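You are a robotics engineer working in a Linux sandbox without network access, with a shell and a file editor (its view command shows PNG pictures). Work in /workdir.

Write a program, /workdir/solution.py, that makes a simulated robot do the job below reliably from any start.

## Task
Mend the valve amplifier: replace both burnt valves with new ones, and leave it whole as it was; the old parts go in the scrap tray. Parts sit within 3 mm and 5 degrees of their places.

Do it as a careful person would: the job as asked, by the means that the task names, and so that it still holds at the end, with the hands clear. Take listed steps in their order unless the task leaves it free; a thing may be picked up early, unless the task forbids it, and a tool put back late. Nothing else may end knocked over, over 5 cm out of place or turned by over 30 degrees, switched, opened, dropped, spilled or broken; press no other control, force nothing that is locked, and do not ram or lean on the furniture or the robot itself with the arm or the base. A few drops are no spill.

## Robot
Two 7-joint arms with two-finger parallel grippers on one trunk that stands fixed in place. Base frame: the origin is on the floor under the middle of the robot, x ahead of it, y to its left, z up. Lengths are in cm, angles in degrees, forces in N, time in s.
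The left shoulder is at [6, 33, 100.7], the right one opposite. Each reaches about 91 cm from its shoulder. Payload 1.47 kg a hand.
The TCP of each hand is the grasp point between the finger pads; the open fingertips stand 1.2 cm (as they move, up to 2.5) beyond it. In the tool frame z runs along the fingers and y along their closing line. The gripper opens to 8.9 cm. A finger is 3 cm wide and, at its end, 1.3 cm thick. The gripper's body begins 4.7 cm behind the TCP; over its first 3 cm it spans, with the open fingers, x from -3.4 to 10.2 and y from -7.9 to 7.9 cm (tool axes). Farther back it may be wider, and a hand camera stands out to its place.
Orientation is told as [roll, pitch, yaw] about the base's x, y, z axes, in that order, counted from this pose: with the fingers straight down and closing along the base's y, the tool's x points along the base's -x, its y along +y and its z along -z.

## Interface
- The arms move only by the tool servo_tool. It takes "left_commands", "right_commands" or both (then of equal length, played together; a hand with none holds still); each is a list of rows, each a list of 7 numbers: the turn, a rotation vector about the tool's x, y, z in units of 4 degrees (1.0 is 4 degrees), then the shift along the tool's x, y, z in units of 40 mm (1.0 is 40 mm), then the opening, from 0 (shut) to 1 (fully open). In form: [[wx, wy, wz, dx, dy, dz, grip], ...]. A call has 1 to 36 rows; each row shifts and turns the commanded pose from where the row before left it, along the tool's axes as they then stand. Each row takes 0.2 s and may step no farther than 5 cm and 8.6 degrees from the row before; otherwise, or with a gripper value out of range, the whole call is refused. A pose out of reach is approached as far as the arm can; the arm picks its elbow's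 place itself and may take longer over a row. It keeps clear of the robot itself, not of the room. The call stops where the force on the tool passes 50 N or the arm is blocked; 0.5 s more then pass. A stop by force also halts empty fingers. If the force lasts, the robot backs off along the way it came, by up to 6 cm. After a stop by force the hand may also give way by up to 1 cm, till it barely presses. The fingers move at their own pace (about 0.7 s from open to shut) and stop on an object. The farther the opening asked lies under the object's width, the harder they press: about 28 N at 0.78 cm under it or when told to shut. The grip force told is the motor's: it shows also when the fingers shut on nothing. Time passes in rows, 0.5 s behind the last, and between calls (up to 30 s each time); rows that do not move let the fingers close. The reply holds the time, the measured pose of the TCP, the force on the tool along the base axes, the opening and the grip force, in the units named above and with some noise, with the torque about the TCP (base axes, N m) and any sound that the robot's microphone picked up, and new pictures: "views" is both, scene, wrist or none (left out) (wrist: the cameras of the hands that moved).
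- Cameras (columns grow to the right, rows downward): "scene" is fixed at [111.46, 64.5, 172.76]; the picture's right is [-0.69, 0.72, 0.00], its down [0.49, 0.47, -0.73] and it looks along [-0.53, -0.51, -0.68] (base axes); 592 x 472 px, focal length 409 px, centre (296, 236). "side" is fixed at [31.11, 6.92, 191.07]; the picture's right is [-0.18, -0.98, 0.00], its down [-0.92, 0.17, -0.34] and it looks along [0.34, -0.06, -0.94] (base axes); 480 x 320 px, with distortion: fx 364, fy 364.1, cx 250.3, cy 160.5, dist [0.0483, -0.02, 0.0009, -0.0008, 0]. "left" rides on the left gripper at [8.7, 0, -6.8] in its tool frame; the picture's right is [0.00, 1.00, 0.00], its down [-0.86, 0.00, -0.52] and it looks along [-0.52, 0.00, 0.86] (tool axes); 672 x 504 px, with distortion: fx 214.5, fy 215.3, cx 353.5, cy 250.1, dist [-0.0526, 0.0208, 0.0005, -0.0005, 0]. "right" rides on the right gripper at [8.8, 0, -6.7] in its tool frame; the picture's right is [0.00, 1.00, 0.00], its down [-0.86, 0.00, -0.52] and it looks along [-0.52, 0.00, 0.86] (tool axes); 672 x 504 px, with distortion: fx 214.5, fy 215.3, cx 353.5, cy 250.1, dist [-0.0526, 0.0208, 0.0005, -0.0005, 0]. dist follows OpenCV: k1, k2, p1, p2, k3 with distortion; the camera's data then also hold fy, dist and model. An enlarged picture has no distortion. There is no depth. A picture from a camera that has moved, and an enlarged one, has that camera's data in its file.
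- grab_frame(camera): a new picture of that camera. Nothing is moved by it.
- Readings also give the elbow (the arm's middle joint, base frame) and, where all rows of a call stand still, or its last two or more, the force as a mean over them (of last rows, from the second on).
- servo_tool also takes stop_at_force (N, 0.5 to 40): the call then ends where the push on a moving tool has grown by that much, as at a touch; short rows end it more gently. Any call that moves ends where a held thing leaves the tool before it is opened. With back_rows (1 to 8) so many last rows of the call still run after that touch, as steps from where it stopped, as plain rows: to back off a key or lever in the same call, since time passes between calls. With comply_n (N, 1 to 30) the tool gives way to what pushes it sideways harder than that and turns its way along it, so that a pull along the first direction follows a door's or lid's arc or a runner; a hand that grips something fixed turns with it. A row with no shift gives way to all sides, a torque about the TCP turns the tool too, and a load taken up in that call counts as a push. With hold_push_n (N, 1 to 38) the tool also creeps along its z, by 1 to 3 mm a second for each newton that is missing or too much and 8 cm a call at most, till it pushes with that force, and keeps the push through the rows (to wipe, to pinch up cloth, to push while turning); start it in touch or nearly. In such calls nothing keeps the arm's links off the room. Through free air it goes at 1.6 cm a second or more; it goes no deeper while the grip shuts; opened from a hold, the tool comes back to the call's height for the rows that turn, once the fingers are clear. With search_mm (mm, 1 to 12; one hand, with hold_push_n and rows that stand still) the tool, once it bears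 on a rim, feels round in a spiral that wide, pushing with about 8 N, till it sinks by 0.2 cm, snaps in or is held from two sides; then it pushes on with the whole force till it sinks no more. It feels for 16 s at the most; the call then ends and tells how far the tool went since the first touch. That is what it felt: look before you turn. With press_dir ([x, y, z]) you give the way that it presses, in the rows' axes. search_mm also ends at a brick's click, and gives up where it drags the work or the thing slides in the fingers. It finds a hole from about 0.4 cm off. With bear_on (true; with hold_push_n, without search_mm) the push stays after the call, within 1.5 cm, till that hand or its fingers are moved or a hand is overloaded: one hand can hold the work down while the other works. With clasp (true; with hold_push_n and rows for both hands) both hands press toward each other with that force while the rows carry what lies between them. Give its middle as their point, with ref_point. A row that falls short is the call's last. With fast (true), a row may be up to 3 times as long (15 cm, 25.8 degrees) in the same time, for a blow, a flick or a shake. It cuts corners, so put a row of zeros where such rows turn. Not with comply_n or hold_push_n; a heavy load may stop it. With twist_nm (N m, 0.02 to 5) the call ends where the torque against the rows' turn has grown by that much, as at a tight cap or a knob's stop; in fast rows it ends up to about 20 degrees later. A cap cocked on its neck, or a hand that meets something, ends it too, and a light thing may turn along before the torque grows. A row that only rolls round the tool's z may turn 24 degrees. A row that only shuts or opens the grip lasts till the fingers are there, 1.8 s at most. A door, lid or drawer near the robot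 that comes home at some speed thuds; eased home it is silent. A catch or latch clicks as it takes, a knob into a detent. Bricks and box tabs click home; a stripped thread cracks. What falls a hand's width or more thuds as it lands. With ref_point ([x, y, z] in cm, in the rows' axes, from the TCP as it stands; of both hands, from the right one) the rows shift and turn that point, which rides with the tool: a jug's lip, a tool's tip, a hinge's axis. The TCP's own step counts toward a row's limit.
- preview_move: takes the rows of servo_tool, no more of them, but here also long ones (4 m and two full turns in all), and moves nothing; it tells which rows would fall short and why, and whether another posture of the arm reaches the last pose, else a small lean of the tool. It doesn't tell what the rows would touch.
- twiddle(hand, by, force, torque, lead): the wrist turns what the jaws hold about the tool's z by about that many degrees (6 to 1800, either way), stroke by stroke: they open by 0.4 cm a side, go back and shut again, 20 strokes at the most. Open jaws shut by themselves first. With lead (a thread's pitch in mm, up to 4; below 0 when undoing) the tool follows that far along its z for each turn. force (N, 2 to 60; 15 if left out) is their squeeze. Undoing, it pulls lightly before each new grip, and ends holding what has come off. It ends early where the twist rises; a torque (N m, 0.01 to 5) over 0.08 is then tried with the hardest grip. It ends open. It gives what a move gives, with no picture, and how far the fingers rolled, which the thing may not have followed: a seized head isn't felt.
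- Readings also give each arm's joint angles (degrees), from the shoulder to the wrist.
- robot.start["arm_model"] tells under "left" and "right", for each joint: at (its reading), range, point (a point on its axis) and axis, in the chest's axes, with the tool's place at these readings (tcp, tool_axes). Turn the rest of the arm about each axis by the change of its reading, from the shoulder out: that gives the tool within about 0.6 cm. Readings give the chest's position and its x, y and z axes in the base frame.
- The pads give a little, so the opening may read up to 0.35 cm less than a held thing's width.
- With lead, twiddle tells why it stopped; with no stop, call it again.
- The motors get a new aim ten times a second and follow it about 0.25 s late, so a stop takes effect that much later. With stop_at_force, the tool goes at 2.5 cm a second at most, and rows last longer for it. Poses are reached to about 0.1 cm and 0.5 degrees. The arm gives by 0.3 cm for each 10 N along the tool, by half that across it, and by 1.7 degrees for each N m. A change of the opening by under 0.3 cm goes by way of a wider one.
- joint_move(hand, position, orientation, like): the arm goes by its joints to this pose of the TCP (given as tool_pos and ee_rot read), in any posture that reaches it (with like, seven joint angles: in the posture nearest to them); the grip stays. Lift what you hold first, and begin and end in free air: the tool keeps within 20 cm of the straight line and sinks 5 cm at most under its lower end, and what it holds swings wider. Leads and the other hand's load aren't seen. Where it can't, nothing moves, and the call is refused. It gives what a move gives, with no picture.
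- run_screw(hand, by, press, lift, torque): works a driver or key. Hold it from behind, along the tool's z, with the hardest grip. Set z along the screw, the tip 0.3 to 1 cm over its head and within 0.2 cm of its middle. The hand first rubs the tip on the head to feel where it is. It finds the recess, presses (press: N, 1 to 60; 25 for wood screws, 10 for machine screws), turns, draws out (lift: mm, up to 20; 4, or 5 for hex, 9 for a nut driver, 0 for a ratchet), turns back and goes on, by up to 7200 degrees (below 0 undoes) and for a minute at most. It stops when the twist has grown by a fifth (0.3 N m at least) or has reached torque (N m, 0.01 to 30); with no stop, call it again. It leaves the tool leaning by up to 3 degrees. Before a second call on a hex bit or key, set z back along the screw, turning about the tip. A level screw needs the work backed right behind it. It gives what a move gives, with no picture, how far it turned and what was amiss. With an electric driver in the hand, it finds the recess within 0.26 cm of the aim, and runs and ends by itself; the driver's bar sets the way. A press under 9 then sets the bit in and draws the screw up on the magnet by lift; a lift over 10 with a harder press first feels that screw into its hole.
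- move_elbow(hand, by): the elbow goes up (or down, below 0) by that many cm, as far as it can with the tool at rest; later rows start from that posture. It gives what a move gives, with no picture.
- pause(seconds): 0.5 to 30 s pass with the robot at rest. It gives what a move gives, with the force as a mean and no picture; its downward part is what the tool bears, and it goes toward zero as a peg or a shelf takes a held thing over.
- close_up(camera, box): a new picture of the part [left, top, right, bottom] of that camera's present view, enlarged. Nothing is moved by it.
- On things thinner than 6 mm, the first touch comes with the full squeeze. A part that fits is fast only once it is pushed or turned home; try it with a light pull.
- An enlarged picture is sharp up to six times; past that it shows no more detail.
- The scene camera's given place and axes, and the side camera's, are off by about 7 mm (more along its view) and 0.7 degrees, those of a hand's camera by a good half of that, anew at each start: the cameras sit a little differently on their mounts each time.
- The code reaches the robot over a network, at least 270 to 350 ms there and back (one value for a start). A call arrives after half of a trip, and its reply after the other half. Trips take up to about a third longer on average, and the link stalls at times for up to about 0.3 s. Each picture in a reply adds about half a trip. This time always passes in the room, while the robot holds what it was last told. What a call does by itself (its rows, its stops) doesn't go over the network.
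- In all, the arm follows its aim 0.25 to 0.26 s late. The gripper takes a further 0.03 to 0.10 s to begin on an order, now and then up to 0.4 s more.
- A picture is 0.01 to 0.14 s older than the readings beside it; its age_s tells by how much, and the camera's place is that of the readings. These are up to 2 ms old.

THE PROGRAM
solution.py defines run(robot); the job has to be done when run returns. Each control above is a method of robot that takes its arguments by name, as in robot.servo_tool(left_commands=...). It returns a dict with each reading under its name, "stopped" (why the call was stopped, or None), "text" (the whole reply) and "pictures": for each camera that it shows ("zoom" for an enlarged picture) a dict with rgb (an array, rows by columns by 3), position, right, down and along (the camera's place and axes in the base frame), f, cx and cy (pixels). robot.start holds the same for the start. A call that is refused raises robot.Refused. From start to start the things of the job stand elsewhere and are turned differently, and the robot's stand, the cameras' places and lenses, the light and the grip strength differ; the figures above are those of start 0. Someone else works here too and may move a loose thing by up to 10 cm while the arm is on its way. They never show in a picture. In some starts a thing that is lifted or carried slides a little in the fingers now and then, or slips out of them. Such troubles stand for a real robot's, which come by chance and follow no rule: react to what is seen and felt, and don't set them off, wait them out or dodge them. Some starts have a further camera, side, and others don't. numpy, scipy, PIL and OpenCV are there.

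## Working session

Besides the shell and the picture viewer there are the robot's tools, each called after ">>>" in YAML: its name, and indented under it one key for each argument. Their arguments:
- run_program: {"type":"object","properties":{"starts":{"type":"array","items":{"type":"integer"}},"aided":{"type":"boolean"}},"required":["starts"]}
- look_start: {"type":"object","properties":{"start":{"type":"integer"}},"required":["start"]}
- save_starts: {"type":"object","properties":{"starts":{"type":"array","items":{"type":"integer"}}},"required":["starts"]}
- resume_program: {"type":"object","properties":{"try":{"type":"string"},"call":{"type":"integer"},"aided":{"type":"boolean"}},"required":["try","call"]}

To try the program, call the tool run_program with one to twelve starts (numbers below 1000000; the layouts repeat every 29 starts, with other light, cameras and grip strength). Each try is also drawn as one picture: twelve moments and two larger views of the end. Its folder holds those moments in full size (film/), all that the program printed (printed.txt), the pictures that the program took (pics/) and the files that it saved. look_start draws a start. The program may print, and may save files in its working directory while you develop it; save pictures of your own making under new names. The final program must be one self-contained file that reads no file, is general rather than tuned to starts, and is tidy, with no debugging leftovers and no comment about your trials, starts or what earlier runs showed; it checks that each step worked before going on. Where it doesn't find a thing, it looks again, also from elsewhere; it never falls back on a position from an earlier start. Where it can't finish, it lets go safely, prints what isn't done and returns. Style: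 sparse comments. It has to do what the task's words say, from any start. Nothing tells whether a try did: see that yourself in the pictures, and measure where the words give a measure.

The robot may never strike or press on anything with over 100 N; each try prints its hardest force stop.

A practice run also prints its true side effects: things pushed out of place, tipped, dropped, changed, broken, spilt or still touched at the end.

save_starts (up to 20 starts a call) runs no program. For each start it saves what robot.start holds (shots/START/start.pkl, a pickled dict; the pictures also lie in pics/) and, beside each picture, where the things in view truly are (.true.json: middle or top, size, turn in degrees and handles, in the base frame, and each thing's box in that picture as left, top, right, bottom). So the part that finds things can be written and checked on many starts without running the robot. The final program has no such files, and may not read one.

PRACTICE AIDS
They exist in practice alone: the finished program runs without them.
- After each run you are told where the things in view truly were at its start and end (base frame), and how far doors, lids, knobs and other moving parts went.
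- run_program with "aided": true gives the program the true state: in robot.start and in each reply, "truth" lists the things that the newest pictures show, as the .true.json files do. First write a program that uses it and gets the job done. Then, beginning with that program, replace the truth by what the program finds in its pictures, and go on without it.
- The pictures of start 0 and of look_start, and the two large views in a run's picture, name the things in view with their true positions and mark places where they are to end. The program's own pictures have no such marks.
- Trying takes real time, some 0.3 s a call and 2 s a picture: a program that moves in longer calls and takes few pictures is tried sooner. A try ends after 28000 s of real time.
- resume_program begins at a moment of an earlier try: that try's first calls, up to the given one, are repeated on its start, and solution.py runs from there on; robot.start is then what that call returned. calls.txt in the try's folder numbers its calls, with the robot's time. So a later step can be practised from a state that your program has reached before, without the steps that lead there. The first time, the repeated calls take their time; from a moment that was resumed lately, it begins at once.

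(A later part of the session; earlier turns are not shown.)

```bash
cd /workdir; cat src/i_job.py
```

```text
# ---------------------------------------------------------------- the job

TRIES = 8
# Views of the bench: place from the amplifier, distance, turn from the arm's bearing, lean.
SURVEYS = {"right": [((-2, -16), 32, 0, 25), ((-2, -14), 34, 75, 0), ((-2, -10), 34, -90, 5), ((4, -12), 32, 30, 15)],
           "left": [((-9, 4), 36, 0, 25), ((-4, 14), 37, -100, 0), ((-2, 14), 37, 100, 0), ((-8, 28), 35, 0, 25),
                    ((-4, 40), 37, -100, 0), ((-6, 56), 35, 0, 25)]}


class Job:
    def __init__(self, robot):
        self.robot, self.bench = robot, Bench()
        readings = dict(robot.start)
        self.left, self.right = (Hand(robot, side, readings, self.bench) for side in ("left", "right"))
        self.views = [View(pic) for pic in robot.start["pictures"].values()]
        self.active, self.round = None, 0

    def steps(self):
        return ([("finding the amplifier and the tray", self.find_amp_and_tray)]
                + [("finding the new valves", self.find_new_valves), ("taking the cage off", self.take_cage_off)]
                + [(f"scrapping burnt valve {k + 1}", partial(self.scrap, k)) for k in (0, 1)]
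                + [("checking the scrap tray", self.check_tray)]
                + [(f"fitting new valve {k + 1}", partial(self.fit_valve, y)) for k, y in enumerate(SOCKETS)]
                + [("putting the cage back", self.put_cage_back)])

    def run(self):
        todo = self.steps()
        while todo and self.attempt(*todo[0]):
            todo.pop(0)
        for hand in (self.left, self.right):
            self.attempt(f"clearing the {hand.side} hand", partial(self.clear, hand))
        print("Not done: " + "; ".join(name for name, _ in todo) if todo else "The amplifier is mended.")

    def attempt(self, name, step):
        """Do a step, beginning it again from how things stand whenever it goes wrong."""
        for again in range(TRIES):
            self.round = again
            try:
                if again and self.active and not self.active.load:
                    self.active.let_go()
                note("== " + name)
                step()
                return True
            except Exception as trouble:
                print(f"{name}: {trouble}")
                note_trouble(name, trouble)
        return False

    def use(self, hand):
        """Make this hand the working one, with the other out of its way."""
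        if self.active not in (hand, None):
            self.active.park()
        self.active = hand
        return hand

    def clear(self, hand):
        if hand.load and not self.attempt(f"putting down the {hand.load.name}", partial(self.put_down, hand)):
            hand.line(hand.aim.at_height(self.bench.desk), step=0.4, stop_at_force=4)
            hand.let_go()
        hand.park()

    def put_down(self, hand):
        if hand.load:
            self.put_aside(self.use(hand))

    # ------------------------------------------------------------ looking

    def survey(self, hand, middle):
        """Pictures of the hand's side of the bench, from other places in each round."""
        self.use(hand).grip(FULL_OPENING)
        middle = middle + 6 * min(self.round, 1) * heading(45 + 135 * self.round)
        views = [hand.survey(middle + vec(*offset, 0), *way) for offset, *way in SURVEYS[hand.side]]
        return [view for view in views if view]

    def find_amp_and_tray(self):
        bench = self.bench
        if self.round:
            self.views += filter(None, [self.use(hand).survey(vec(50, y, bench.desk), 45, 0, 10) for hand, y in
                                        ((self.right, -25), (self.right, -5), (self.left, 5), (self.left, 30))])
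        middle = bench.spot_amp(self.views)
        if middle is None:
            raise Trouble("the amplifier is not in view")
        views = []
        for hand in (self.right, self.left):
            its_views = self.survey(hand, middle)
            bench.desk = calibrate(hand, its_views, middle)
            note("desk", None, bench.desk, len(its_views), hand.camera.p)
            views += its_views
        amp, tray = bench.find_amp(views, upright((*middle[:2], bench.desk)), True), bench.find_tray(views)
        if not (amp and tray):
            raise Trouble("they were not both found")
        bench.set_up(amp, tray)
        self.views = views

    def find_new_valves(self):
        bench = self.bench
        views = self.survey(self.left, bench.amp.pose.p) if self.round else self.views
        bench.map_desk(views)
        found = self.find_valves(self.left, views, Valve, bench.amp.pose.p, 75)
        for pose in itertools.islice(found, 2 - len(bench.new)):
            bench.new.append(Valve("new valve", pose))
        if len(bench.new) < 2:
            raise Trouble("they were not both found")
        bench.map_desk(views)
        self.views = []

    def find_valves(self, hand, views, kind, middle, radius, *skip):
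        """Yield the poses of valves near a place, other than the known parts, that a close look bears out."""
        bench, refuted = self.bench, []
        for guess in bench.guess_valves(views, kind, middle, radius, *skip):
            valve = kind("valve", guess)
            fresh = all(norm(guess.p - pose.p) > 0.5 or angle(guess.axis, pose.axis) > 15 for pose in refuted)
            if fresh and bench.is_vacant(guess.p, *skip) and hand.face(guess.p, 31, (0, 70, -70)[self.round % 3], 10):
                if hand.locate(valve) and bench.is_vacant(valve.pose.p, *skip):
                    yield valve.pose
                else:
                    refuted.append(guess)

    def find_again(self, hand, base, views=None):
        """Look at the amplifier or the tray from all round; gives how far from its former place it is."""
        bench = self.bench
        views = [view.without(bench.solids(base)) for view in views or hand.survey_round(base.pose.p, 34)]
        pose = views and (bench.find_tray(views) if base is bench.tray else bench.find_amp(views, base.pose, False))
        if not pose:
            raise Trouble(f"the {base.name} is not in view")
        offset = base.offset(pose)
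        bench.move(base, pose)
        return offset

    def search(self, hand, part):
        """Look for a lost part round where it last was, then all over the bench."""
        bench = self.bench
        self.use(hand).grip(FULL_OPENING)
        views = hand.survey_round(part.pose.p + 7 * UP * (part is bench.cage), 27)
        if part.on_amp:
            self.find_again(hand, bench.amp, views)
        last = part.pose.p
        for radius in (18, 120):
            if radius > 18:
                views += self.survey(hand, bench.amp.pose.p)
            if part is bench.cage:
                pose = bench.find_cage(views)
            else:
                found = self.find_valves(hand, views, type(part), last, radius, part)
                pose = next((p for p in found if part in bench.burnt or not bench.tray.holds(p.p)), None)
            if pose:
                bench.move(part, pose)
                bench.map_desk(views)
                return
        raise Trouble(f"the {part.name} was not found")

    # ------------------------------------------------------------ handling

    def spots(self, hand, part):
        """Poses in which a part can be put aside, as lists of equally good ones."""
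        bench, near = self.bench, part.pose.p
        if part is bench.cage:
            turned = bench.amp.pose
            return [[Pose(p, turned.R)] for p in bench.free_spots(part, turned, near, hand.shoulder)]
        free = bench.free_spots(part, ORIGIN, near, hand.shoulder)[::6]
        roomy = bench.free_spots(part, Valve.lying(near, 180)[0], near, hand.shoulder)[::20]
        return ([Valve.standing(p) for p in free]
                + [Valve.lying(p, hand.bearing(p) + turn) for p in roomy for turn in (135, 225)])

    def put_aside(self, hand):
        place = hand.place_among(self.spots(hand, hand.load))
        hand.carry(place.raised(2))
        hand.set_down(place)

    def bring(self, hand, place, base):
        """Carry the load to a pose over the amplifier or the tray, and see that this has not been moved."""
        hand.carry(place)
        if not (hand.look_at_amp() if base is self.bench.amp else hand.look_at_tray()):
            if self.find_again(hand, base) > 0.8:
                raise Trouble(f"the {base.name} has been moved")
            hand.carry(place)

    def take_cage_off(self):
        hand, bench, cage = self.use(self.left), self.bench, self.bench.cage
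        if not hand.load:
            if cage.lost:
                self.search(hand, cage)
            if cage.pose.p[2] < bench.desk + 1 and cage.pose.tilt < 5:
                return
            hand.pick(cage, hand.grasp_for(cage, [bench.amp.pose * SEAT]))
        if bench.cage_round_valves():
            self.lift_cage(hand)
        self.put_aside(hand)

    def lift_cage(self, hand):
        """Draw the cage straight up off the valves."""
        seat = self.bench.amp.pose * SEAT
        hand.move(hand.aim.raised(max(0, seat.p[2] + 2.2 - hand.load.corners[:, 2].min())), step=1)
        hand.look_at_load()
        hand.move(seat.at_height(hand.load.pose.p[2]) * hand.held.inv(), step=1)
        hand.move(seat.raised(10.3) * hand.held.inv(), step=1.5)
        hand.look_at_load()

    def tray_places(self, valve):
        bench = self.bench
        tray = bench.tray.pose
        places = [Valve.standing(tray((x * k, 2.8 * k, TRAY_FLOOR))) for x in (2.8, -2.8, 0) for k in (-1, 1)]
        places += [Valve.lying(tray(side * heading(az + 90) + TRAY_FLOOR * UP), tray.yaw + az)
                   for side in (2.4, -2.4, 0) for az in (0, 90, 180, 270)]
        others = [s for v in bench.burnt if v is not valve for s in v.solids]
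        return [poses for poses in places if min(s.distance(poses[0](valve.skin)).min() for s in others) > 1]

    def scrap(self, index):
        hand, bench, valve = self.use(self.right), self.bench, self.bench.burnt[index]
        if not hand.load:
            if valve.lost:
                self.search(hand, valve)
            if bench.tray.holds(valve.pose.p):
                return
            hand.pick(valve, hand.grasp_for(valve, *self.tray_places(valve)))
            hand.move(hand.aim.raised(SOCKET_DEPTH + 1.6), step=0.3)
        place = hand.place_among(self.tray_places(valve))
        self.bring(hand, place.raised(4.5), bench.tray)
        hand.set_down(place)

    def check_tray(self):
        hand, bench = self.use(self.right), self.bench
        if not hand.load and hand.face(bench.tray.pose.p + 4 * UP, 24, 45, 10):
            for valve in bench.burnt:
                hand.locate(valve)
            if any(valve.lost for valve in bench.burnt):
                self.find_again(hand, bench.tray)
        for index in (0, 1):
            self.scrap(index)

    def fit_valve(self, y):
        hand, bench = self.use(self.left), self.bench
        for _ in range(3):
            if not hand.load:
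                self.take_new_valve(hand, y)
            place = hand.place_for(hand.load, hand.held, bench.seated(y))
            if place:
                return self.plug(hand, y, place.yaw)
            self.put_aside(hand)
        raise Trouble("no grip was found that lets the valve into its socket")

    def take_new_valve(self, hand, y):
        """Pick up the valve that is the easier to bring to a socket."""
        bench = self.bench
        loose = sorted((v for v in bench.new if not v.on_amp), key=lambda v: norm(v.pose.p - bench.socket(y)))
        for valve in loose:
            if valve.lost:
                self.search(hand, valve)
        if norm(loose[0].pose.p - bench.socket(y)) < 3:
            loose = loose[:1]
        for detour, valve in itertools.product((False, True), loose):
            grasp = hand.grasp_for(valve, *(self.spots(hand, valve) if detour else [bench.seated(y)]))
            if grasp:
                hand.pick(valve, grasp)
                hand.move(hand.aim.raised(SOCKET_DEPTH + 1.6), step=0.6)
                hand.look_at_load()
                return
        raise Trouble("no new valve can be grasped where it is")

    def plug(self, hand, y, yaw):
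        """Push the held valve home in a socket, try it, let go and look at it."""
        bench, valve = self.bench, hand.load
        self.bring(hand, upright(bench.socket(y), yaw).raised(SOCKET_DEPTH + 2), bench.amp)
        place = upright(bench.socket(y), yaw)
        hand.line_up(place.raised(SOCKET_DEPTH + 0.8))
        if hand.lower(place, 8) > 0.6:
            hand.press(10, search_mm=5)
        hand.press(12)
        hand.look_at_load()
        note("pushed", None, valve.pose.p - place.p, part=valve)
        if valve.pose.p[2] - place.p[2] > 0.4 or not hand.holds_fast():
            hand.move(hand.aim.raised(SOCKET_DEPTH + 1.6), step=0.3)
            raise Trouble("the valve did not go home")
        valve.pose = place
        hand.let_go()
        if not hand.locate(valve, (0.5, 0.5, 0, 0, 0, 0)) or norm(valve.pose.p - place.p) > 0.3:
            raise Trouble("the valve does not sit in its socket")
        valve.on_amp = True

    def put_cage_back(self):
        hand, bench, cage = self.use(self.left), self.bench, self.bench.cage
        if not hand.load:
            if cage.lost:
                self.search(hand, cage)
            hand.pick(cage, hand.grasp_for(cage, [bench.amp.pose * SEAT]))
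            hand.move(hand.aim.raised(2), step=1)
            hand.look_at_load()
        if not bench.cage_round_valves():
            self.bring(hand, (bench.amp.pose * SEAT).raised(10.3), bench.amp)
            hand.line_up((bench.amp.pose * SEAT).raised(9.8))
        hand.move((bench.amp.pose * SEAT).raised(2.2) * hand.held.inv(), step=0.5, stop_at_force=6)
        hand.look_at_amp()
        place = bench.amp.pose * SEAT
        hand.line_up(place.raised(2.0))
        if hand.lower(place, 6) > 0.5:
            hand.press(8, search_mm=5)
            hand.look_at_load()
        if cage.pose.p[2] - place.p[2] > 0.5:
            hand.move(hand.aim.raised(1.2))
            raise Trouble("the cage did not go down over its pins")
        cage.pose = place
        hand.let_go()
        if not hand.locate(cage, (0.6, 0.6, 0.8, 4, 4, 3)) or cage.offset(place) > 0.6:
            raise Trouble("the cage does not sit on the amplifier")
        cage.on_amp = True


def run(robot):
    Job(robot).run()
```

```bash
cd /workdir; cat src/h_hand.py
```

```text
# ---------------------------------------------------------------- hands at the bench

class Hand(Arm):
    """An arm that moves among the things on the bench, looks at them and handles them."""

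    def __init__(self, robot, side, readings, bench):
        super().__init__(robot, side, readings)
        self.bench = bench
        self.load = self.held = None

    def body(self):
        """Points on the hand and its load, in the tool's axes."""
        skin = hand_skin(round(self.width, 1))
        return np.concatenate([skin, self.held(self.load.skin)]) if self.load else skin

    def reach(self, pose):
        """Joint angles for a pose at which the links keep clear of the robot and the room, or None."""
        q = self.posture(pose) if norm((pose.p - WRIST * pose.axis - self.shoulder)[:2]) > 20 else None
        if q is None or self.swing(q) > self.elbow_room:
            return None
        gap = self.bench.gap(self.links(q)[8:], self.bench.solids(), LINK_RADIUS + 2)
        return q if gap > LINK_RADIUS + 1 else None

    def move(self, *goals, **options):
        """Go along straight lines, where nothing should be in the way."""
        stopped = self.line(*goals, **options)
        self.check_load(stopped)
        if stopped:
            raise Trouble(f"the {self.side} hand was stopped: {stopped}")

    def glide(self, goal):
        """Go to a pose by the lowest way that clears everything."""
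        start, body, solids = self.aim, self.body(), self.bench.solids()
        margin = 2.2 if self.load else 1.5
        q = self.reach(goal)
        if q is None and start.turn_to(goal) > 30:
            raise Trouble(f"the {self.side} hand can't get there")
        change = np.zeros(7) if q is None else q - self.joints
        shares = np.linspace(0, 1, int(np.abs(change[4:]).max() / 50) + 2)[1:-1]
        marks = [start] + [Pose(start.toward(goal, t).p, self.forward(self.joints + t * change)[0].R) for t in shares] + [goal]
        way = [start]
        for a, b in zip(marks, marks[1:]):
            n = int(max(norm((b.p - a.p)[:2]) / 2, a.turn_to(b) / 5)) + 1
            way += [a.toward(b, k / n) for k in range(1, n + 1)]
        heights = []
        for pose in way:
            heights.append(pose.p[2])
            while self.bench.gap(pose.at_height(heights[-1])(body), solids) < margin and heights[-1] < self.bench.ceiling + 25:
                heights[-1] += 0.5
        heights = ndimage.maximum_filter1d(heights, 3)
        heights = np.minimum(np.maximum.accumulate(heights), np.maximum.accumulate(heights[::-1])[::-1])
        way = [pose.at_height(z) for pose, z in zip(way, heights)]
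        for leg in ([way[0]], way[1:], [goal]):
            if norm(leg[-1].p - self.aim.p) > 0.05 or len(leg) > 1:
                self.move(*leg, step=2.2)

    def travel(self, goal):
        """Go to a pose; the empty hand goes far by its joints, high over the bench."""
        body = self.body()
        start, end = (p.raised(max(0, self.bench.ceiling + 5.5 - p(body)[:, 2].min())) for p in (self.aim, goal))
        q = self.reach(end)
        if self.load or q is None or (norm(goal.p - self.aim.p) < 15 and self.aim.turn_to(goal) < 25):
            return self.glide(goal)
        if start.p[2] > self.aim.p[2]:
            self.move(start)
        try:
            stopped = self.jump(end, self.tucked(end, q))
        except self.robot.Refused:
            return self.glide(goal)
        if stopped:
            raise Trouble(f"the {self.side} hand was stopped: {stopped}")
        if end.p[2] > goal.p[2]:
            self.move(goal)

    def park(self):
        self.travel(Pose(self.shoulder + vec(29, 0, 18), leaning(0, 0)))

    def face(self, target, distance, turn, lean):
        """Bring the camera to rest before a place, on about this side of it; tells whether that could be done."""
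        for share, tilt in itertools.product((1, 0.8, 1.2, 0.6, 0.3), (lean, 10, 0, 25, 40)):
            pose = self.eye_pose(target, distance, self.bearing(target) + share * turn, tilt)
            if self.reach(pose) is not None and self.bench.gap(pose(self.body()), self.bench.solids(), 5) > 4:
                self.travel(pose)
                self.call("pause", seconds=0.6)
                return True
        return False

    def survey(self, *way):
        return self.look_past_load() if self.face(*way) else None

    def survey_round(self, target, distance):
        views = [self.survey(target, distance, turn, lean) for turn, lean in ((-90, 5), (0, 25), (90, 5))]
        return [view for view in views if view]

    def choose(self, options, part, rise):
        """Yield those (cost, tool pose) options that have room round a part and are in reach, the better first."""
        skin, others = hand_skin(part.opening), self.bench.solids(part)
        rooms = [self.bench.gap(pose(skin), others, 1.5) for _, pose in options]
        rolls = [abs(wrap(azimuth(pose.R[:, 1]) + 90 - self.bearing(pose.p))) for _, pose in options]
        costs = [cost - room + roll / 500 for (cost, _), room, roll in zip(options, rooms, rolls)]
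        for k in np.argsort(costs):
            pose = options[k][1]
            if rooms[k] > 0.15 and self.reach(pose) is not None and self.reach(pose.raised(rise)) is not None:
                yield pose

    def place_for(self, part, held, places, rise=7.0):
        """Which of some poses suits the hand best for a part held like this; None if none does."""
        options = [(self.aim.turn_to(tool) / 500, tool) for tool in (place * held.inv() for place in places)]
        return next((tool * held for tool in self.choose(options, part, rise)), None)

    def place_among(self, aims):
        """A pose for the load from the first list of poses that has one in reach."""
        for places in aims:
            place = self.place_for(self.load, self.held, places)
            if place:
                return place
        raise Trouble(f"there is no free place in reach for the {self.load.name}")

    def grasp_for(self, part, *aims):
        """A grasp of a part that lets it be put in one of the poses of the first list that allows any; or None."""
        ways = [(cost, next(self.choose([(0, tool) for tool in tools], part, 7), None))
                for cost, tools in part.grasps(self.bench.floor_at(part.pose.p))]
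        grasps = self.choose([(cost, tool) for cost, tool in ways if tool], part, 7)
        for places, grasp in itertools.product(aims, grasps):
            if self.place_for(part, part.between(grasp), places, 11):
                return grasp
        return None

    def locate(self, part, spread=None):
        """Look at a part from here and note where it is; tells whether it is there."""
        view = self.zoom(part.corners + 1.2 * unit(part.corners - part.corners.mean(0)))
        pose, score = fit([view], part.outline, part.pose, spread or part.slack)
        note("locate " + part.name, pose, score, part=part)
        if part.is_at(pose, score):
            self.bench.move(part, pose)
        else:
            part.lost = True
        return not part.lost

    def pick(self, part, grasp):
        """Shut the fingers on a part, following it where it stands a little elsewhere."""
        if grasp is None:
            raise Trouble(f"the {part.name} can't be grasped where it is")
        grasp = part.pose.inv() * grasp
        self.grip(part.opening)
        for _ in range(3):
            tool = part.pose * grasp
            hover = tool.raised(part.corners[:, 2].max() + 1.5 - tool(hand_skin(part.opening))[:, 2].min())
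            self.travel(hover)
            if not self.locate(part):
                raise Trouble(f"the {part.name} is not where it was")
            if norm((part.pose * grasp).p - tool.p) < 0.6:
                break
        tool = part.pose * grasp
        self.move(tool.at_height(hover.p[2]))
        self.move(tool, step=0.5, stop_at_force=5)
        seen = part.pose
        if not self.locate(part) or norm(part.pose.p - seen.p) > 0.7:
            raise Trouble(f"the {part.name} is not between the fingers")
        self.settle(part.pose * grasp)
        self.grip(0)
        if abs(self.width - part.width) > 0.35:
            part.lost = True
            raise Trouble(f"the fingers missed the {part.name}")
        self.load, self.held = part, part.between(self.pose)
        part.in_hand, part.on_amp = True, False

    def check_load(self, stopped=None):
        """Note where the load is; it is lost if it has left the fingers."""
        part = self.load
        if part and (self.width < part.width - 0.5 or "left the tool" in (stopped or "")):
            part.pose, part.lost = self.pose * self.held, True
            part.pose = part.pose.raised(self.bench.floor_at(part.pose.p) - part.corners[:, 2].min())
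            self.load, part.in_hand = None, False
            raise Trouble(f"the {part.name} slipped out of the fingers")
        if part:
            part.pose = self.pose * self.held

    def look_at_load(self):
        """See how the load sits in the fingers."""
        part = self.load
        self.check_load()
        view = self.zoom(part.corners + 0.8 * unit(part.corners - part.corners.mean(0)))
        views = [view.showing(part.solids) if isinstance(part, Valve) else view]
        # The pose known so far gets a head start, the more so against one that is far from it.
        pose, score = part.pose, quality(views, part.outline, part.pose) + 0.07
        scores = [score - 0.07]
        for share, enough in ((0.25, 1.0), (1, 0.8), (2, 0.62)):
            if score < enough:
                other, its_score = fit(views, part.outline, part.pose, share * np.array(part.play))
                scores.append(its_score)
                its_score -= 0.1 * min(norm(other.p - part.pose.p), 0.7)
                end_on = angle(other.axis, view.pose.p - other.p) < 12
                if its_score > score and not end_on:
                    pose, score = other, its_score
        note("in hand " + part.name, pose, np.array(scores), (self.held.inv() * self.pose.inv() * pose).p, part=part)
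        if score > part.fair_fit:
            self.held, part.pose = self.pose.inv() * pose, pose
        return score > part.fair_fit

    def look_past_load(self):
        self.check_load()
        return self.look().without(self.load.solids) if self.load else self.look()

    def look_at_amp(self):
        """Note just where the amplifier is; tells whether it is about where it was."""
        amp = self.bench.amp
        pose, score = fit([self.look_past_load().without(self.bench.solids(amp))], amp.outline, amp.pose, amp.slack)
        note("amp", pose, score, amp.offset(pose), part=amp)
        there = amp.is_at(pose, score)
        if there:
            self.bench.move(amp, pose)
        return there

    def look_at_tray(self):
        """Whether the tray is still where it was."""
        tray = self.bench.tray
        view = self.look_past_load().without(self.bench.solids(tray))
        pose, score = fit([view], tray.outline, tray.pose, tray.slack, 0.08)
        wood = gather([view], "wood", tray.pose(grid(np.linspace(-6.5, 6.5, 27), np.linspace(-5.8, 5.8, 24), 2.9)))
        note("tray", pose, score, float(mean_seen(wood.ravel(), 1)), part=tray)
        return score > tray.fair_fit and mean_seen(wood.ravel(), 1) < 0.04

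    def carry(self, place):
        self.travel(place * self.held.inv())

    def line_up(self, place):
        """Bring the load to a pose near by, looking at how it sits till that no longer changes."""
        for _ in range(3):
            before = self.held
            self.look_at_load()
            if self.reach(place * self.held.inv()) is None:
                raise Trouble(f"the {self.load.name} sits too crooked in the fingers")
            self.settle(place * self.held.inv())
            if norm(before.p - self.held.p) < 0.4 and before.turn_to(self.held) < 3:
                break
        self.check_load()

    def lower(self, place, force):
        """Lower the load till it touches; gives how far over the place it then is."""
        tool = place * self.held.inv()
        stopped = self.line(tool.raised(-0.8), step=0.2, stop_at_force=force)
        self.check_load(stopped)
        if abs(self.load.pose.p[2] - place.p[2]) > 0.5:
            self.look_at_load()
        note("lowered", None, bool(stopped), self.load.pose.p - place.p, part=self.load)
        return self.load.pose.p[2] - place.p[2]

    def holds_fast(self):
        """Whether the load stays put under a light pull."""
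        height, pull, lift = self.pose.p[2], 0.0, 0.0
        while pull < 2.5 and lift < 0.9:
            pull, lift = -self.nudge(0.15 * UP)[2], lift + 0.15
        note("pull", None, pull, lift, self.pose.p[2] - height)
        self.nudge(-lift * UP)
        return pull >= 2.5

    def let_go(self):
        """Open the fingers and draw them up clear of what they held."""
        part, self.load = self.load, None
        self.grip(part.opening if part else FULL_OPENING / 2)
        if part:
            part.in_hand = False
        self.rise()

    def rise(self, margin=1.5):
        body, solids, lift = self.body(), self.bench.solids(), 0.0
        while lift < 20 and self.bench.gap(self.aim.raised(lift)(body), solids) < margin:
            lift += 0.5
        if lift:
            self.move(self.aim.raised(lift), step=1.5)

    def set_down(self, place):
        """Put the load on a level floor, and see that it is there."""
        part = self.load
        self.line_up(place.raised(1.2))
        if abs(self.lower(place, 3.5)) > 0.6:
            self.move(self.aim.raised(2))
            raise Trouble(f"the {part.name} did not come to rest where it should")
        part.pose = Pose((*part.pose.p[:2], place.p[2]), place.R)
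        self.let_go()
        if not self.locate(part):
            raise Trouble(f"the {part.name} is not where it was put")
```

```bash
cd /workdir; cat src/g_bench.py src/f_shapes.py
```

```text
# ---------------------------------------------------------------- the bench

TRUNK = Box(ORIGIN, (-20, -45, 0), (12, 45, 102))
# From the amplifier's foot: the wall on the right and the tall gear at the back.
WALLS = [((-70, -70, -20), (70, -46.5, 90)), ((39, -50, 0), (70, 100, 60))]


def best_views(views, point, count=4):
    """The views that show a point from nearest."""
    def cost(view):
        ray = point - view.pose.p
        return norm(ray) + 100 * (view.sample(view.free, point) == 0 or ray @ view.pose.axis < 5)
    return sorted(views, key=cost)[:count]


class Bench:
    """What is known of the desk and the things on it."""

    CELL = 0.5
    XS, YS = np.arange(15, 100, CELL), np.arange(-60, 95, CELL)

    def __init__(self):
        self.desk = 75.0
        self.amp = self.tray = self.cage = None
        self.burnt, self.new = [], []
        self.walls = [TRUNK]
        self.bare = np.zeros((len(self.XS), len(self.YS)), bool)
        self.clutter = np.zeros(self.bare.shape, np.float32)

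    def set_up(self, amp, tray):
        """Begin with the amplifier, still whole, and the tray at these poses."""
        self.amp, self.tray = Amp("amplifier", amp), Tray("scrap tray", tray)
        self.cage = Cage("cage", amp * SEAT, on_amp=True)
        self.burnt = [BurntValve("burnt valve", upright(self.socket(y)), on_amp=True) for y in SOCKETS]
        self.walls += [Box(upright(amp.p), *wall) for wall in WALLS]

    def parts(self, *skip):
        """The things whose places on the bench are known."""
        return [p for p in [self.amp, self.tray, self.cage] + self.burnt + self.new
                if p and p not in skip and not p.in_hand]

    def solids(self, *skip):
        return [s for part in self.parts(*skip) for s in part.solids]

    def level(self, height):
        return grid(self.XS, self.YS, self.desk + height)

    def lookup(self, layer, pts):
        index = np.round((pts[..., :2] - (self.XS[0], self.YS[0])) / self.CELL).astype(int)
        return layer[np.clip(index[..., 0], 0, len(self.XS) - 1), np.clip(index[..., 1], 0, len(self.YS) - 1)]

    def gap(self, pts, solids, most=2.5):
        """The least distance from the points to the solids, the desk and its clutter."""
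        gap = min(most, (pts[:, 2] - self.desk - self.lookup(self.clutter, pts)).min())
        lo, hi = pts.min(0) - most, pts.max(0) + most
        for solid in solids + self.walls:
            if np.all(solid.middle + solid.reach > lo) and np.all(solid.middle - solid.reach < hi):
                gap = min(gap, solid.distance(pts).min())
        return gap

    @property
    def ceiling(self):
        """The height of the tallest thing that the hands pass over."""
        return max([self.desk + (13.5 if self.cage else 17)] + [p.corners[:, 2].max() for p in self.parts()])

    def socket(self, y):
        return self.amp.pose((ROW, y, SEATED))

    def seated(self, y):
        """Poses of a valve in a socket."""
        return Valve.standing(self.socket(y) - 4.5 * UP)

    def cage_round_valves(self):
        foot = box_corners((-3.4, -10.8, 0), (3.4, 10.8, 0))
        drift = self.cage.pose(foot) - (self.amp.pose * SEAT)(foot)
        return np.abs(drift[:, :2]).max() < 2.2 and drift[:, 2].min() < 9

    def floor_at(self, pts):
        """The height of what a thing would rest on."""
        on_amp, on_tray = (np.all(np.abs(part.pose.inv()(pts)[..., :2]) < half, -1)
                           for part, half in ((self.amp, (7.5, 13.5)), (self.tray, (7.2, 6.4))))
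        return self.desk + CHASSIS_TOP * on_amp + TRAY_FLOOR * on_tray

    def move(self, part, pose):
        """Note a new pose of a part, and of what it carries."""
        change = pose * part.pose.inv()
        for other in self.parts(part):
            if other.on_amp if part is self.amp else part is self.tray and part.holds(other.pose.p):
                other.pose = change * other.pose
        part.pose, part.lost = pose, False

    def spot_amp(self, views):
        """Where the amplifier roughly is, or None."""
        bare = np.nan_to_num(np.fmax.reduce(gather(views, "wood", self.level(4))))
        red = mean_seen(gather(views, "red", self.level(2)))
        middle, score = best_block(1 - np.maximum(bare, np.minimum(2 * red, 1)), self.XS, self.YS, (15, 27))
        return middle + self.desk * UP if score > 0.5 else None

    def find_amp(self, views, rough, with_cage):
        """The amplifier's pose near a rough one, or None."""
        outline = np.concatenate([Amp.outline] + [Cage.outline + (ROW, 0, CHASSIS_TOP)] * with_cage)
        views = best_views(views, rough.p)
        for far in (5, 11):
            pose, score = max((fit(views, outline, rough, (far, far, 0, 0, 0, turn), 0.06) for turn in (4, 30)), key=lambda f: f[1])
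            if score > 0.45:
                break
        note("find amp", pose, score)
        return pose if score > Amp.fair_fit else None

    def find_tray(self, views):
        """The tray's pose, or None."""
        middle, score = best_block(mean_seen(gather(views, "red", self.level(2))), self.XS, self.YS, (15, 13.5))
        if score < 0.3:
            return None
        rough = upright(middle + self.desk * UP, self.tray.pose.yaw if self.tray else 0)
        pose, score = fit(best_views(views, middle), Tray.outline, rough, (3, 3, 0, 0, 0, 40), 0.08)
        note("find tray", pose, score)
        return pose if score > Tray.fair_fit else None

    def find_cage(self, views):
        """The cage's pose near where it last was, on the desk or caught on the amplifier; or None."""
        last, seat = upright((*self.cage.pose.p[:2], self.desk), self.cage.pose.yaw), self.amp.pose * SEAT
        guesses = [(last, (12, 12, 0, 0, 0, 50)), (last.raised(1.2), (5, 8, 1.5, 9, 15, 20))]
        if norm((last.p - seat.p)[:2]) < 32:
            over_edge = [seat * Pose((0, 13.5, 0), spin((-np.radians(pitch), 0, 0))) for pitch in (22, 34, 10)]
            guesses = [(seat.raised(1), (3, 3, 1.5, 8, 8, 15))] + guesses + [
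                (edge * Pose((0, y, 1)), (2.5, 4.5, 2, 7, 10, 10)) for edge in over_edge for y in (-7, 1, 9)]
        views, found = best_views(views, last.p), []
        for guess, spread in guesses:
            pose, _ = fit(views, Cage.outline, guess, spread, 0.08)
            found.append(fit(views, Cage.outline, pose, (0.8, 0.8, 0.8, 5, 8, 3)))
            note("find cage", *found[-1])
            if found[-1][1] > Cage.sure_fit:
                break
        pose, score = max(found, key=lambda f: f[1])
        return pose if score > 0.5 else None

    def valve_spots(self, views, kind, middle, radius):
        """Yield places where a valve may be: first by its colour, then by its upright outline."""
        pts = self.level(0)
        pts[..., 2] = self.floor_at(pts) + 2
        far, aside = np.linalg.norm((pts - middle)[..., :2], axis=-1), pts - self.amp.pose.p
        near = (far < radius) & (aside[..., 0] < 21) & (aside[..., 1] < 60)
        desk = ndimage.uniform_filter(self.bare.astype(float), 17)

        def peaks(score, wanted, most):
            wanted = wanted & (score == ndimage.maximum_filter(score, 9))
            return pts[wanted][np.argsort(-score[wanted])][:most]

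        blobs = cv2.GaussianBlur(mean_seen(gather(views, "odd", pts)), (0, 0), 1.2)
        yield from peaks(blobs, (blobs > 0.45) & (desk > 0.3) & near, 30)
        fits, wanted = np.zeros(far.shape), (desk > 0.1) & near & (far < 55)
        fits[wanted] = scan(best_views(views, middle, 8), kind.outline, pts[wanted] + 2.5 * UP)
        yield from peaks(fits, fits > 0.27, 8)

    def is_vacant(self, p, *skip):
        return min(s.distance(p) for s in self.solids(*skip)) > 0.7

    def valve_at(self, views, kind, p):
        """The pose in which a valve best fits about a place, standing or lying, and its quality."""
        foot = vec(*p[:2], self.floor_at(p))
        sunk = 0.6 if foot[2] > self.desk + 1 else 0.0
        found = [fit(views, kind.outline, Pose(foot + (4.5 - sunk) * UP), (1.6, 1.6, sunk + 0.1, 0, 0, 0), 0.07)]
        if found[0][1] < 0.35:
            sides = [Valve.lying(foot + 0.5 * heading(az), az)[0] for az in (0, 90, 180, 270)]
            found += [fit(views, kind.outline, side, (0.2, 1.5, 3.5, 50, 0, 0), 0.07) for side in sides]
        return max(found, key=lambda f: f[1])

    def guess_valves(self, views, kind, middle, radius, *skip):
        """Yield poses in which the views seem to show a valve that is none of the known parts, the likelier first."""
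        doubtful = []
        for p in self.valve_spots(views, kind, middle, radius):
            if self.is_vacant(p, *skip):
                pose, score = self.valve_at(best_views(views, p), kind, p)
                note("candidate", pose, score)
                if score > 0.35:
                    yield pose
                elif score > 0.15:
                    doubtful.append((score, pose))
        yield from (pose for _, pose in sorted(doubtful, key=lambda d: -d[0])[:6])

    def map_desk(self, views):
        """Note where the desk is bare, and how tall the other things on it are."""
        views = [view.without(self.solids()) for view in views]
        ground = gather(views, "wood", self.level(0.1))
        seen = np.isfinite(ground).any(0)
        known = np.min([s.distance(self.level(1.5)) for s in self.solids()], 0)
        known[self.floor_at(self.level(0)) > self.desk] = 0
        self.bare[seen] = mean_seen(ground)[seen] > 0.55
        self.bare |= known < 0.8
        regions, _ = ndimage.label(ndimage.binary_opening(ndimage.binary_closing(self.bare), iterations=3))
        main = regions == np.bincount(regions[regions > 0]).argmax()
        desk = np.zeros(seen.shape, np.uint8)
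        cv2.fillConvexPoly(desk, cv2.convexHull(cv2.findNonZero(main.astype(np.uint8))), 1)
        self.bare &= desk > 0
        filled = ~self.bare & seen & ndimage.binary_erosion(desk, iterations=3)
        height = 0.8 * filled
        for z, top in ((1.5, 3), (4.5, 6.5), (8, 12)):
            filled &= np.nansum(gather(views, "wood", self.level(z)), 0) < 0.5
            filled = ndimage.binary_opening(filled & ((known > 4) | (top <= 3)), np.ones((3, 3)))
            height[filled] = top
        self.clutter = np.where(seen | (known < 2), ndimage.maximum_filter(height, 3), self.clutter)

    def free_spots(self, part, pose, near, shoulder):
        """Places on the bare desk, at an arm's easy reach, for a part turned as in pose; the better first."""
        ground = self.level(1.5)
        room = np.minimum(ndimage.distance_transform_edt(ndimage.median_filter(self.bare, 2)) * self.CELL,
                          np.min([s.distance(ground) for s in self.solids(part)], 0))
        room[self.floor_at(ground) > self.desk] = 0
        glass = np.min([np.full(room.shape, 12.0)] + [v.solids[0].distance(ground) for v in self.new if v is not part], 0)
        spots = grid(self.XS[::4], self.YS[::4], self.desk).reshape(-1, 3)
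        spots = spots[np.abs(np.linalg.norm((spots - shoulder)[:, :2], axis=1) - 46) < 18]
        footprint = spots[:, None] + (part.skin @ pose.R.T)[::3]
        room, glass = self.lookup(room, footprint).min(1), self.lookup(glass, footprint).min(1)
        score = np.minimum(room, 7) + 0.3 * glass - 0.05 * np.linalg.norm((spots - near)[:, :2], axis=1)
        return [spots[k] for k in np.argsort(-score)[:80] if room[k] > 1.2]


# ---------------------------------------------------------------- the things, in their own axes

CHASSIS_TOP = 5.5
ROW = -3.2
SOCKETS = (-7.5, -2.0)
SMALL_VALVES = (3.4, 8.1)
SEATED = 8.9
SOCKET_DEPTH = 1.4
TRANSFORMERS = [(2.7, 10.3, 11.5), (-9.05, -2.9, 10.4)]
ROOF, HANDLE_TOP = 9.22, 11.45
TRAY_FLOOR = 0.4
SEAT = Pose((ROW, 0, CHASSIS_TOP))


class Part:
    """A thing on the bench: outline holds the edges that pictures show, shape the room that it takes."""

    # An outline can fit fairly in a wrong place, along its straight edges, but not surely.
    fair_fit, sure_fit = 0.3, 0.6

    def __init__(self, name, pose, on_amp=False):
        self.name, self.pose, self.on_amp = name, pose, on_amp
        self.skin = np.concatenate([s.skin() for s in self.shape(ORIGIN)])
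        self.in_hand = self.lost = False

    @property
    def solids(self):
        return self.shape(self.pose)

    @property
    def corners(self):
        return np.concatenate([s.corners() for s in self.solids])

    def offset(self, pose):
        """How far any of its points would be from where it is, at another pose."""
        return np.linalg.norm(pose(self.skin) - self.pose(self.skin), axis=1).max()

    def is_at(self, pose, score):
        """Whether a fit is to be believed."""
        return score > self.sure_fit or (score > self.fair_fit and self.offset(pose) < 0.7)


class Amp(Part):
    outline = np.concatenate([rectangle(-7.5, 7.5, -13.5, 13.5, CHASSIS_TOP)]
                             + [rectangle(3.62, 5.78, *t) for t in TRANSFORMERS])
    slack = (1.2, 1.2, 0, 0, 0, 5)

    @staticmethod
    def shape(pose):
        return ([Box(pose, (-7.5, -13.5, 0), (7.5, 13.5, CHASSIS_TOP + 0.2)), Box(pose, (-9.3, -7.3, 1.5), (-7.5, 3.2, 3.7))]
                + [Box(pose, (2.2, y0, CHASSIS_TOP), (6.8, y1, top)) for y0, y1, top in TRANSFORMERS]
                + [Rod(pose * Pose((ROW, y, 0)), 1.05, CHASSIS_TOP, 10.9) for y in SMALL_VALVES]
                + [Rod(pose * Pose((ROW, y, 0)), 0.3, CHASSIS_TOP, CHASSIS_TOP + 1.5) for y in (-12.1, 12.1)])


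class Tray(Part):
    outline = rectangle(-7.5, 7.5, -6.75, 6.75, 2.9, trim=1.2)
    slack = (1.2, 1.2, 0, 0, 0, 8)

    @staticmethod
    def shape(pose):
        return ([Box(pose, (x - 0.3, -6.75, 0), (x + 0.3, 6.75, 3)) for x in (-7.2, 7.2)]
                + [Box(pose, (-7.5, y - 0.3, 0), (7.5, y + 0.3, 3)) for y in (-6.45, 6.45)])

    def holds(self, p):
        return bool(np.all(np.abs(self.pose.inv()(p)) < (6.5, 5.8, 5.5)))


class Cage(Part):
    outline = np.concatenate([rectangle(-0.52, 0.52, -3.4, 3.4, HANDLE_TOP, 0.5, 0.2), mirrored(
        line((1.6, 0, ROOF), (1.6, 10.8, ROOF)), line((0, 10.8, ROOF), (1.6, 10.8, ROOF), 0.2),
        line((1.6, 10.78, ROOF), (3.3, 10.78, 7.3), 0.3))])
    width, opening = 1.4, 4.6
    slack, play = (1.5, 1.5, 0, 0, 0, 8), (0.15, 1.5, 1.6, 8, 1, 1)

    @staticmethod
    def shape(pose):
        return [Box(pose, (-3.4, -10.8, 0), (3.4, 10.8, 7.3)), Box(pose, (-2.5, -10.8, 7.3), (2.5, 10.8, 8.3)),
                Box(pose, (-1.6, -10.8, 8.3), (1.6, 10.8, ROOF)), Box(pose, (-0.75, -3.6, ROOF), (0.75, 3.6, HANDLE_TOP)),
                Box(pose, (-2, -13.2, 0), (2, 13.2, 0.3))]

    def grasps(self, floor):
        """Ways to hold the handle: each is a cost and the tool poses that hold it so."""
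        return [(abs(lean - 15) / 40 + (az > 0), [self.pose * Pose((ROOF + 0.3 + finger_drop(lean)) * UP, leaning(az, lean))])
                for az in (-90, 90) for lean in (15, 25, 35, 0)]

    def between(self, tool):
        """Its pose in the tool's axes, once the fingers have shut on it."""
        held = tool.inv() * self.pose
        return held.moved(vec(0, -held(HANDLE_TOP * UP)[1], 0))


class Valve(Part):
    """A power valve; its middle is the origin and its top is up."""

    width, fair_fit = 2.83, 0.43
    play = (0.8, 0.15, 1.2, 1.5, 12, 0)

    # Where the coating of the glass ends, and the edges inside it.
    coating, plates = 3.05, [(0.72, -0.2, 0.72, 1.6, 5)]

    @classmethod
    def outline(cls, eye):
        toward, far = np.arctan2(eye[1], eye[0]), np.hypot(eye[0], eye[1])

        def ring(radius, z, n):
            return arc(radius, z, n, toward, np.clip(np.arccos(min(radius / far, 1)), 1.0, 1.4))

        def flanks(r0, z0, r1, z1, n):
            ways = [heading(np.degrees(toward + k * np.arccos(min(r0 / far, 1)))) for k in (1, -1)]
            return [line(r0 * w + z0 * UP, r1 * w + z1 * UP, (z1 - z0) / n) for w in ways]

        parts = [ring(1.45, cls.coating, 10), ring(1.61, -1.05, 14), ring(1.61, -3.1, 10)]
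        parts.append(arc(1.245, 4.1, 28) if eye[2] > 4.1 + 0.3 * far else ring(1.245, 4.1, 10))
        if abs(eye[2]) > 1.8 * far:
            return np.concatenate(parts + [ring(1.45, -1.05, 10)])
        sides = [(1.61, -3.1, 1.61, -1.05, 7), (1.45, 2.4, 1.3, 3.9, 4)] + cls.plates
        return np.concatenate(parts + [edge for side in sides for edge in flanks(*side)])

    @staticmethod
    def shape(pose):
        return [Rod(pose, 1.6, -3.1, 4.5), Rod(pose, 1.0, -4.5, -3.1)]

    @staticmethod
    def lying(spot, az):
        """Poses on its side on a spot of a floor, with the top toward az and either side up."""
        tipped = Pose(spot + 1.55 * UP, yaw_matrix(az) @ spin((0, np.radians(92), 0)))
        return [tipped, tipped * upright(ORIGIN.p, 180)]

    @staticmethod
    def standing(spot):
        """Poses on its pins on a spot of a floor."""
        return [upright(spot + 4.5 * UP, yaw) for yaw in range(0, 360, 15)]

    @property
    def stands(self):
        return self.pose.tilt < 45

    @property
    def opening(self):
        return 4.8 if self.stands else 4.0

    @property
    def slack(self):
        return (1.5, 1.5, 0, 0, 0, 0) if self.stands else (0.1, 1.5, 1.5, 15, 0, 0)

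    def grasps(self, floor):
        """Ways to hold the glass: each is a cost and the tool poses that hold it so."""
        if self.stands:
            return [(lean / 60, [self.pose * Pose(2.7 * UP, leaning(az - self.pose.yaw, lean)) for az in range(0, 360, 15)])
                    for lean in (0, 12, 25)]
        top, grasps = azimuth(self.pose.axis), []
        ways = [(0, top, -27), (0.3, top, -15), (0.6, top, 0), (0.9, top, 15), (1.2, top, 35),
                (0.2, top + 180, 52), (0.5, top + 180, 40), (1.0, top + 180, 25), (1.2, top + 180, 0)]
        for (cost, az, lean), (extra, along) in itertools.product(ways, ((0, 1.2), (0.25, 2.6))):
            tcp = self.pose(along * UP) - np.sin(np.radians(lean)) * heading(az)
            grasps.append((cost + extra, [Pose(tcp, leaning(az, lean)).at_height(floor + 0.3 + finger_drop(lean))]))
        return grasps

    def between(self, tool):
        """Its pose in the tool's axes, once the fingers have shut on it."""
        held = tool.inv() * self.pose
        y, z = vec(0, 1, 0), unit(held.axis * (1, 0, 1))
        return Pose(held.p * (1, 0, 1), np.column_stack([np.cross(y, z), y, z]))


class BurntValve(Valve):
    coating, plates = 1.6, [(1.45, 1.6, 1.45, 2.6, 3)]
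```

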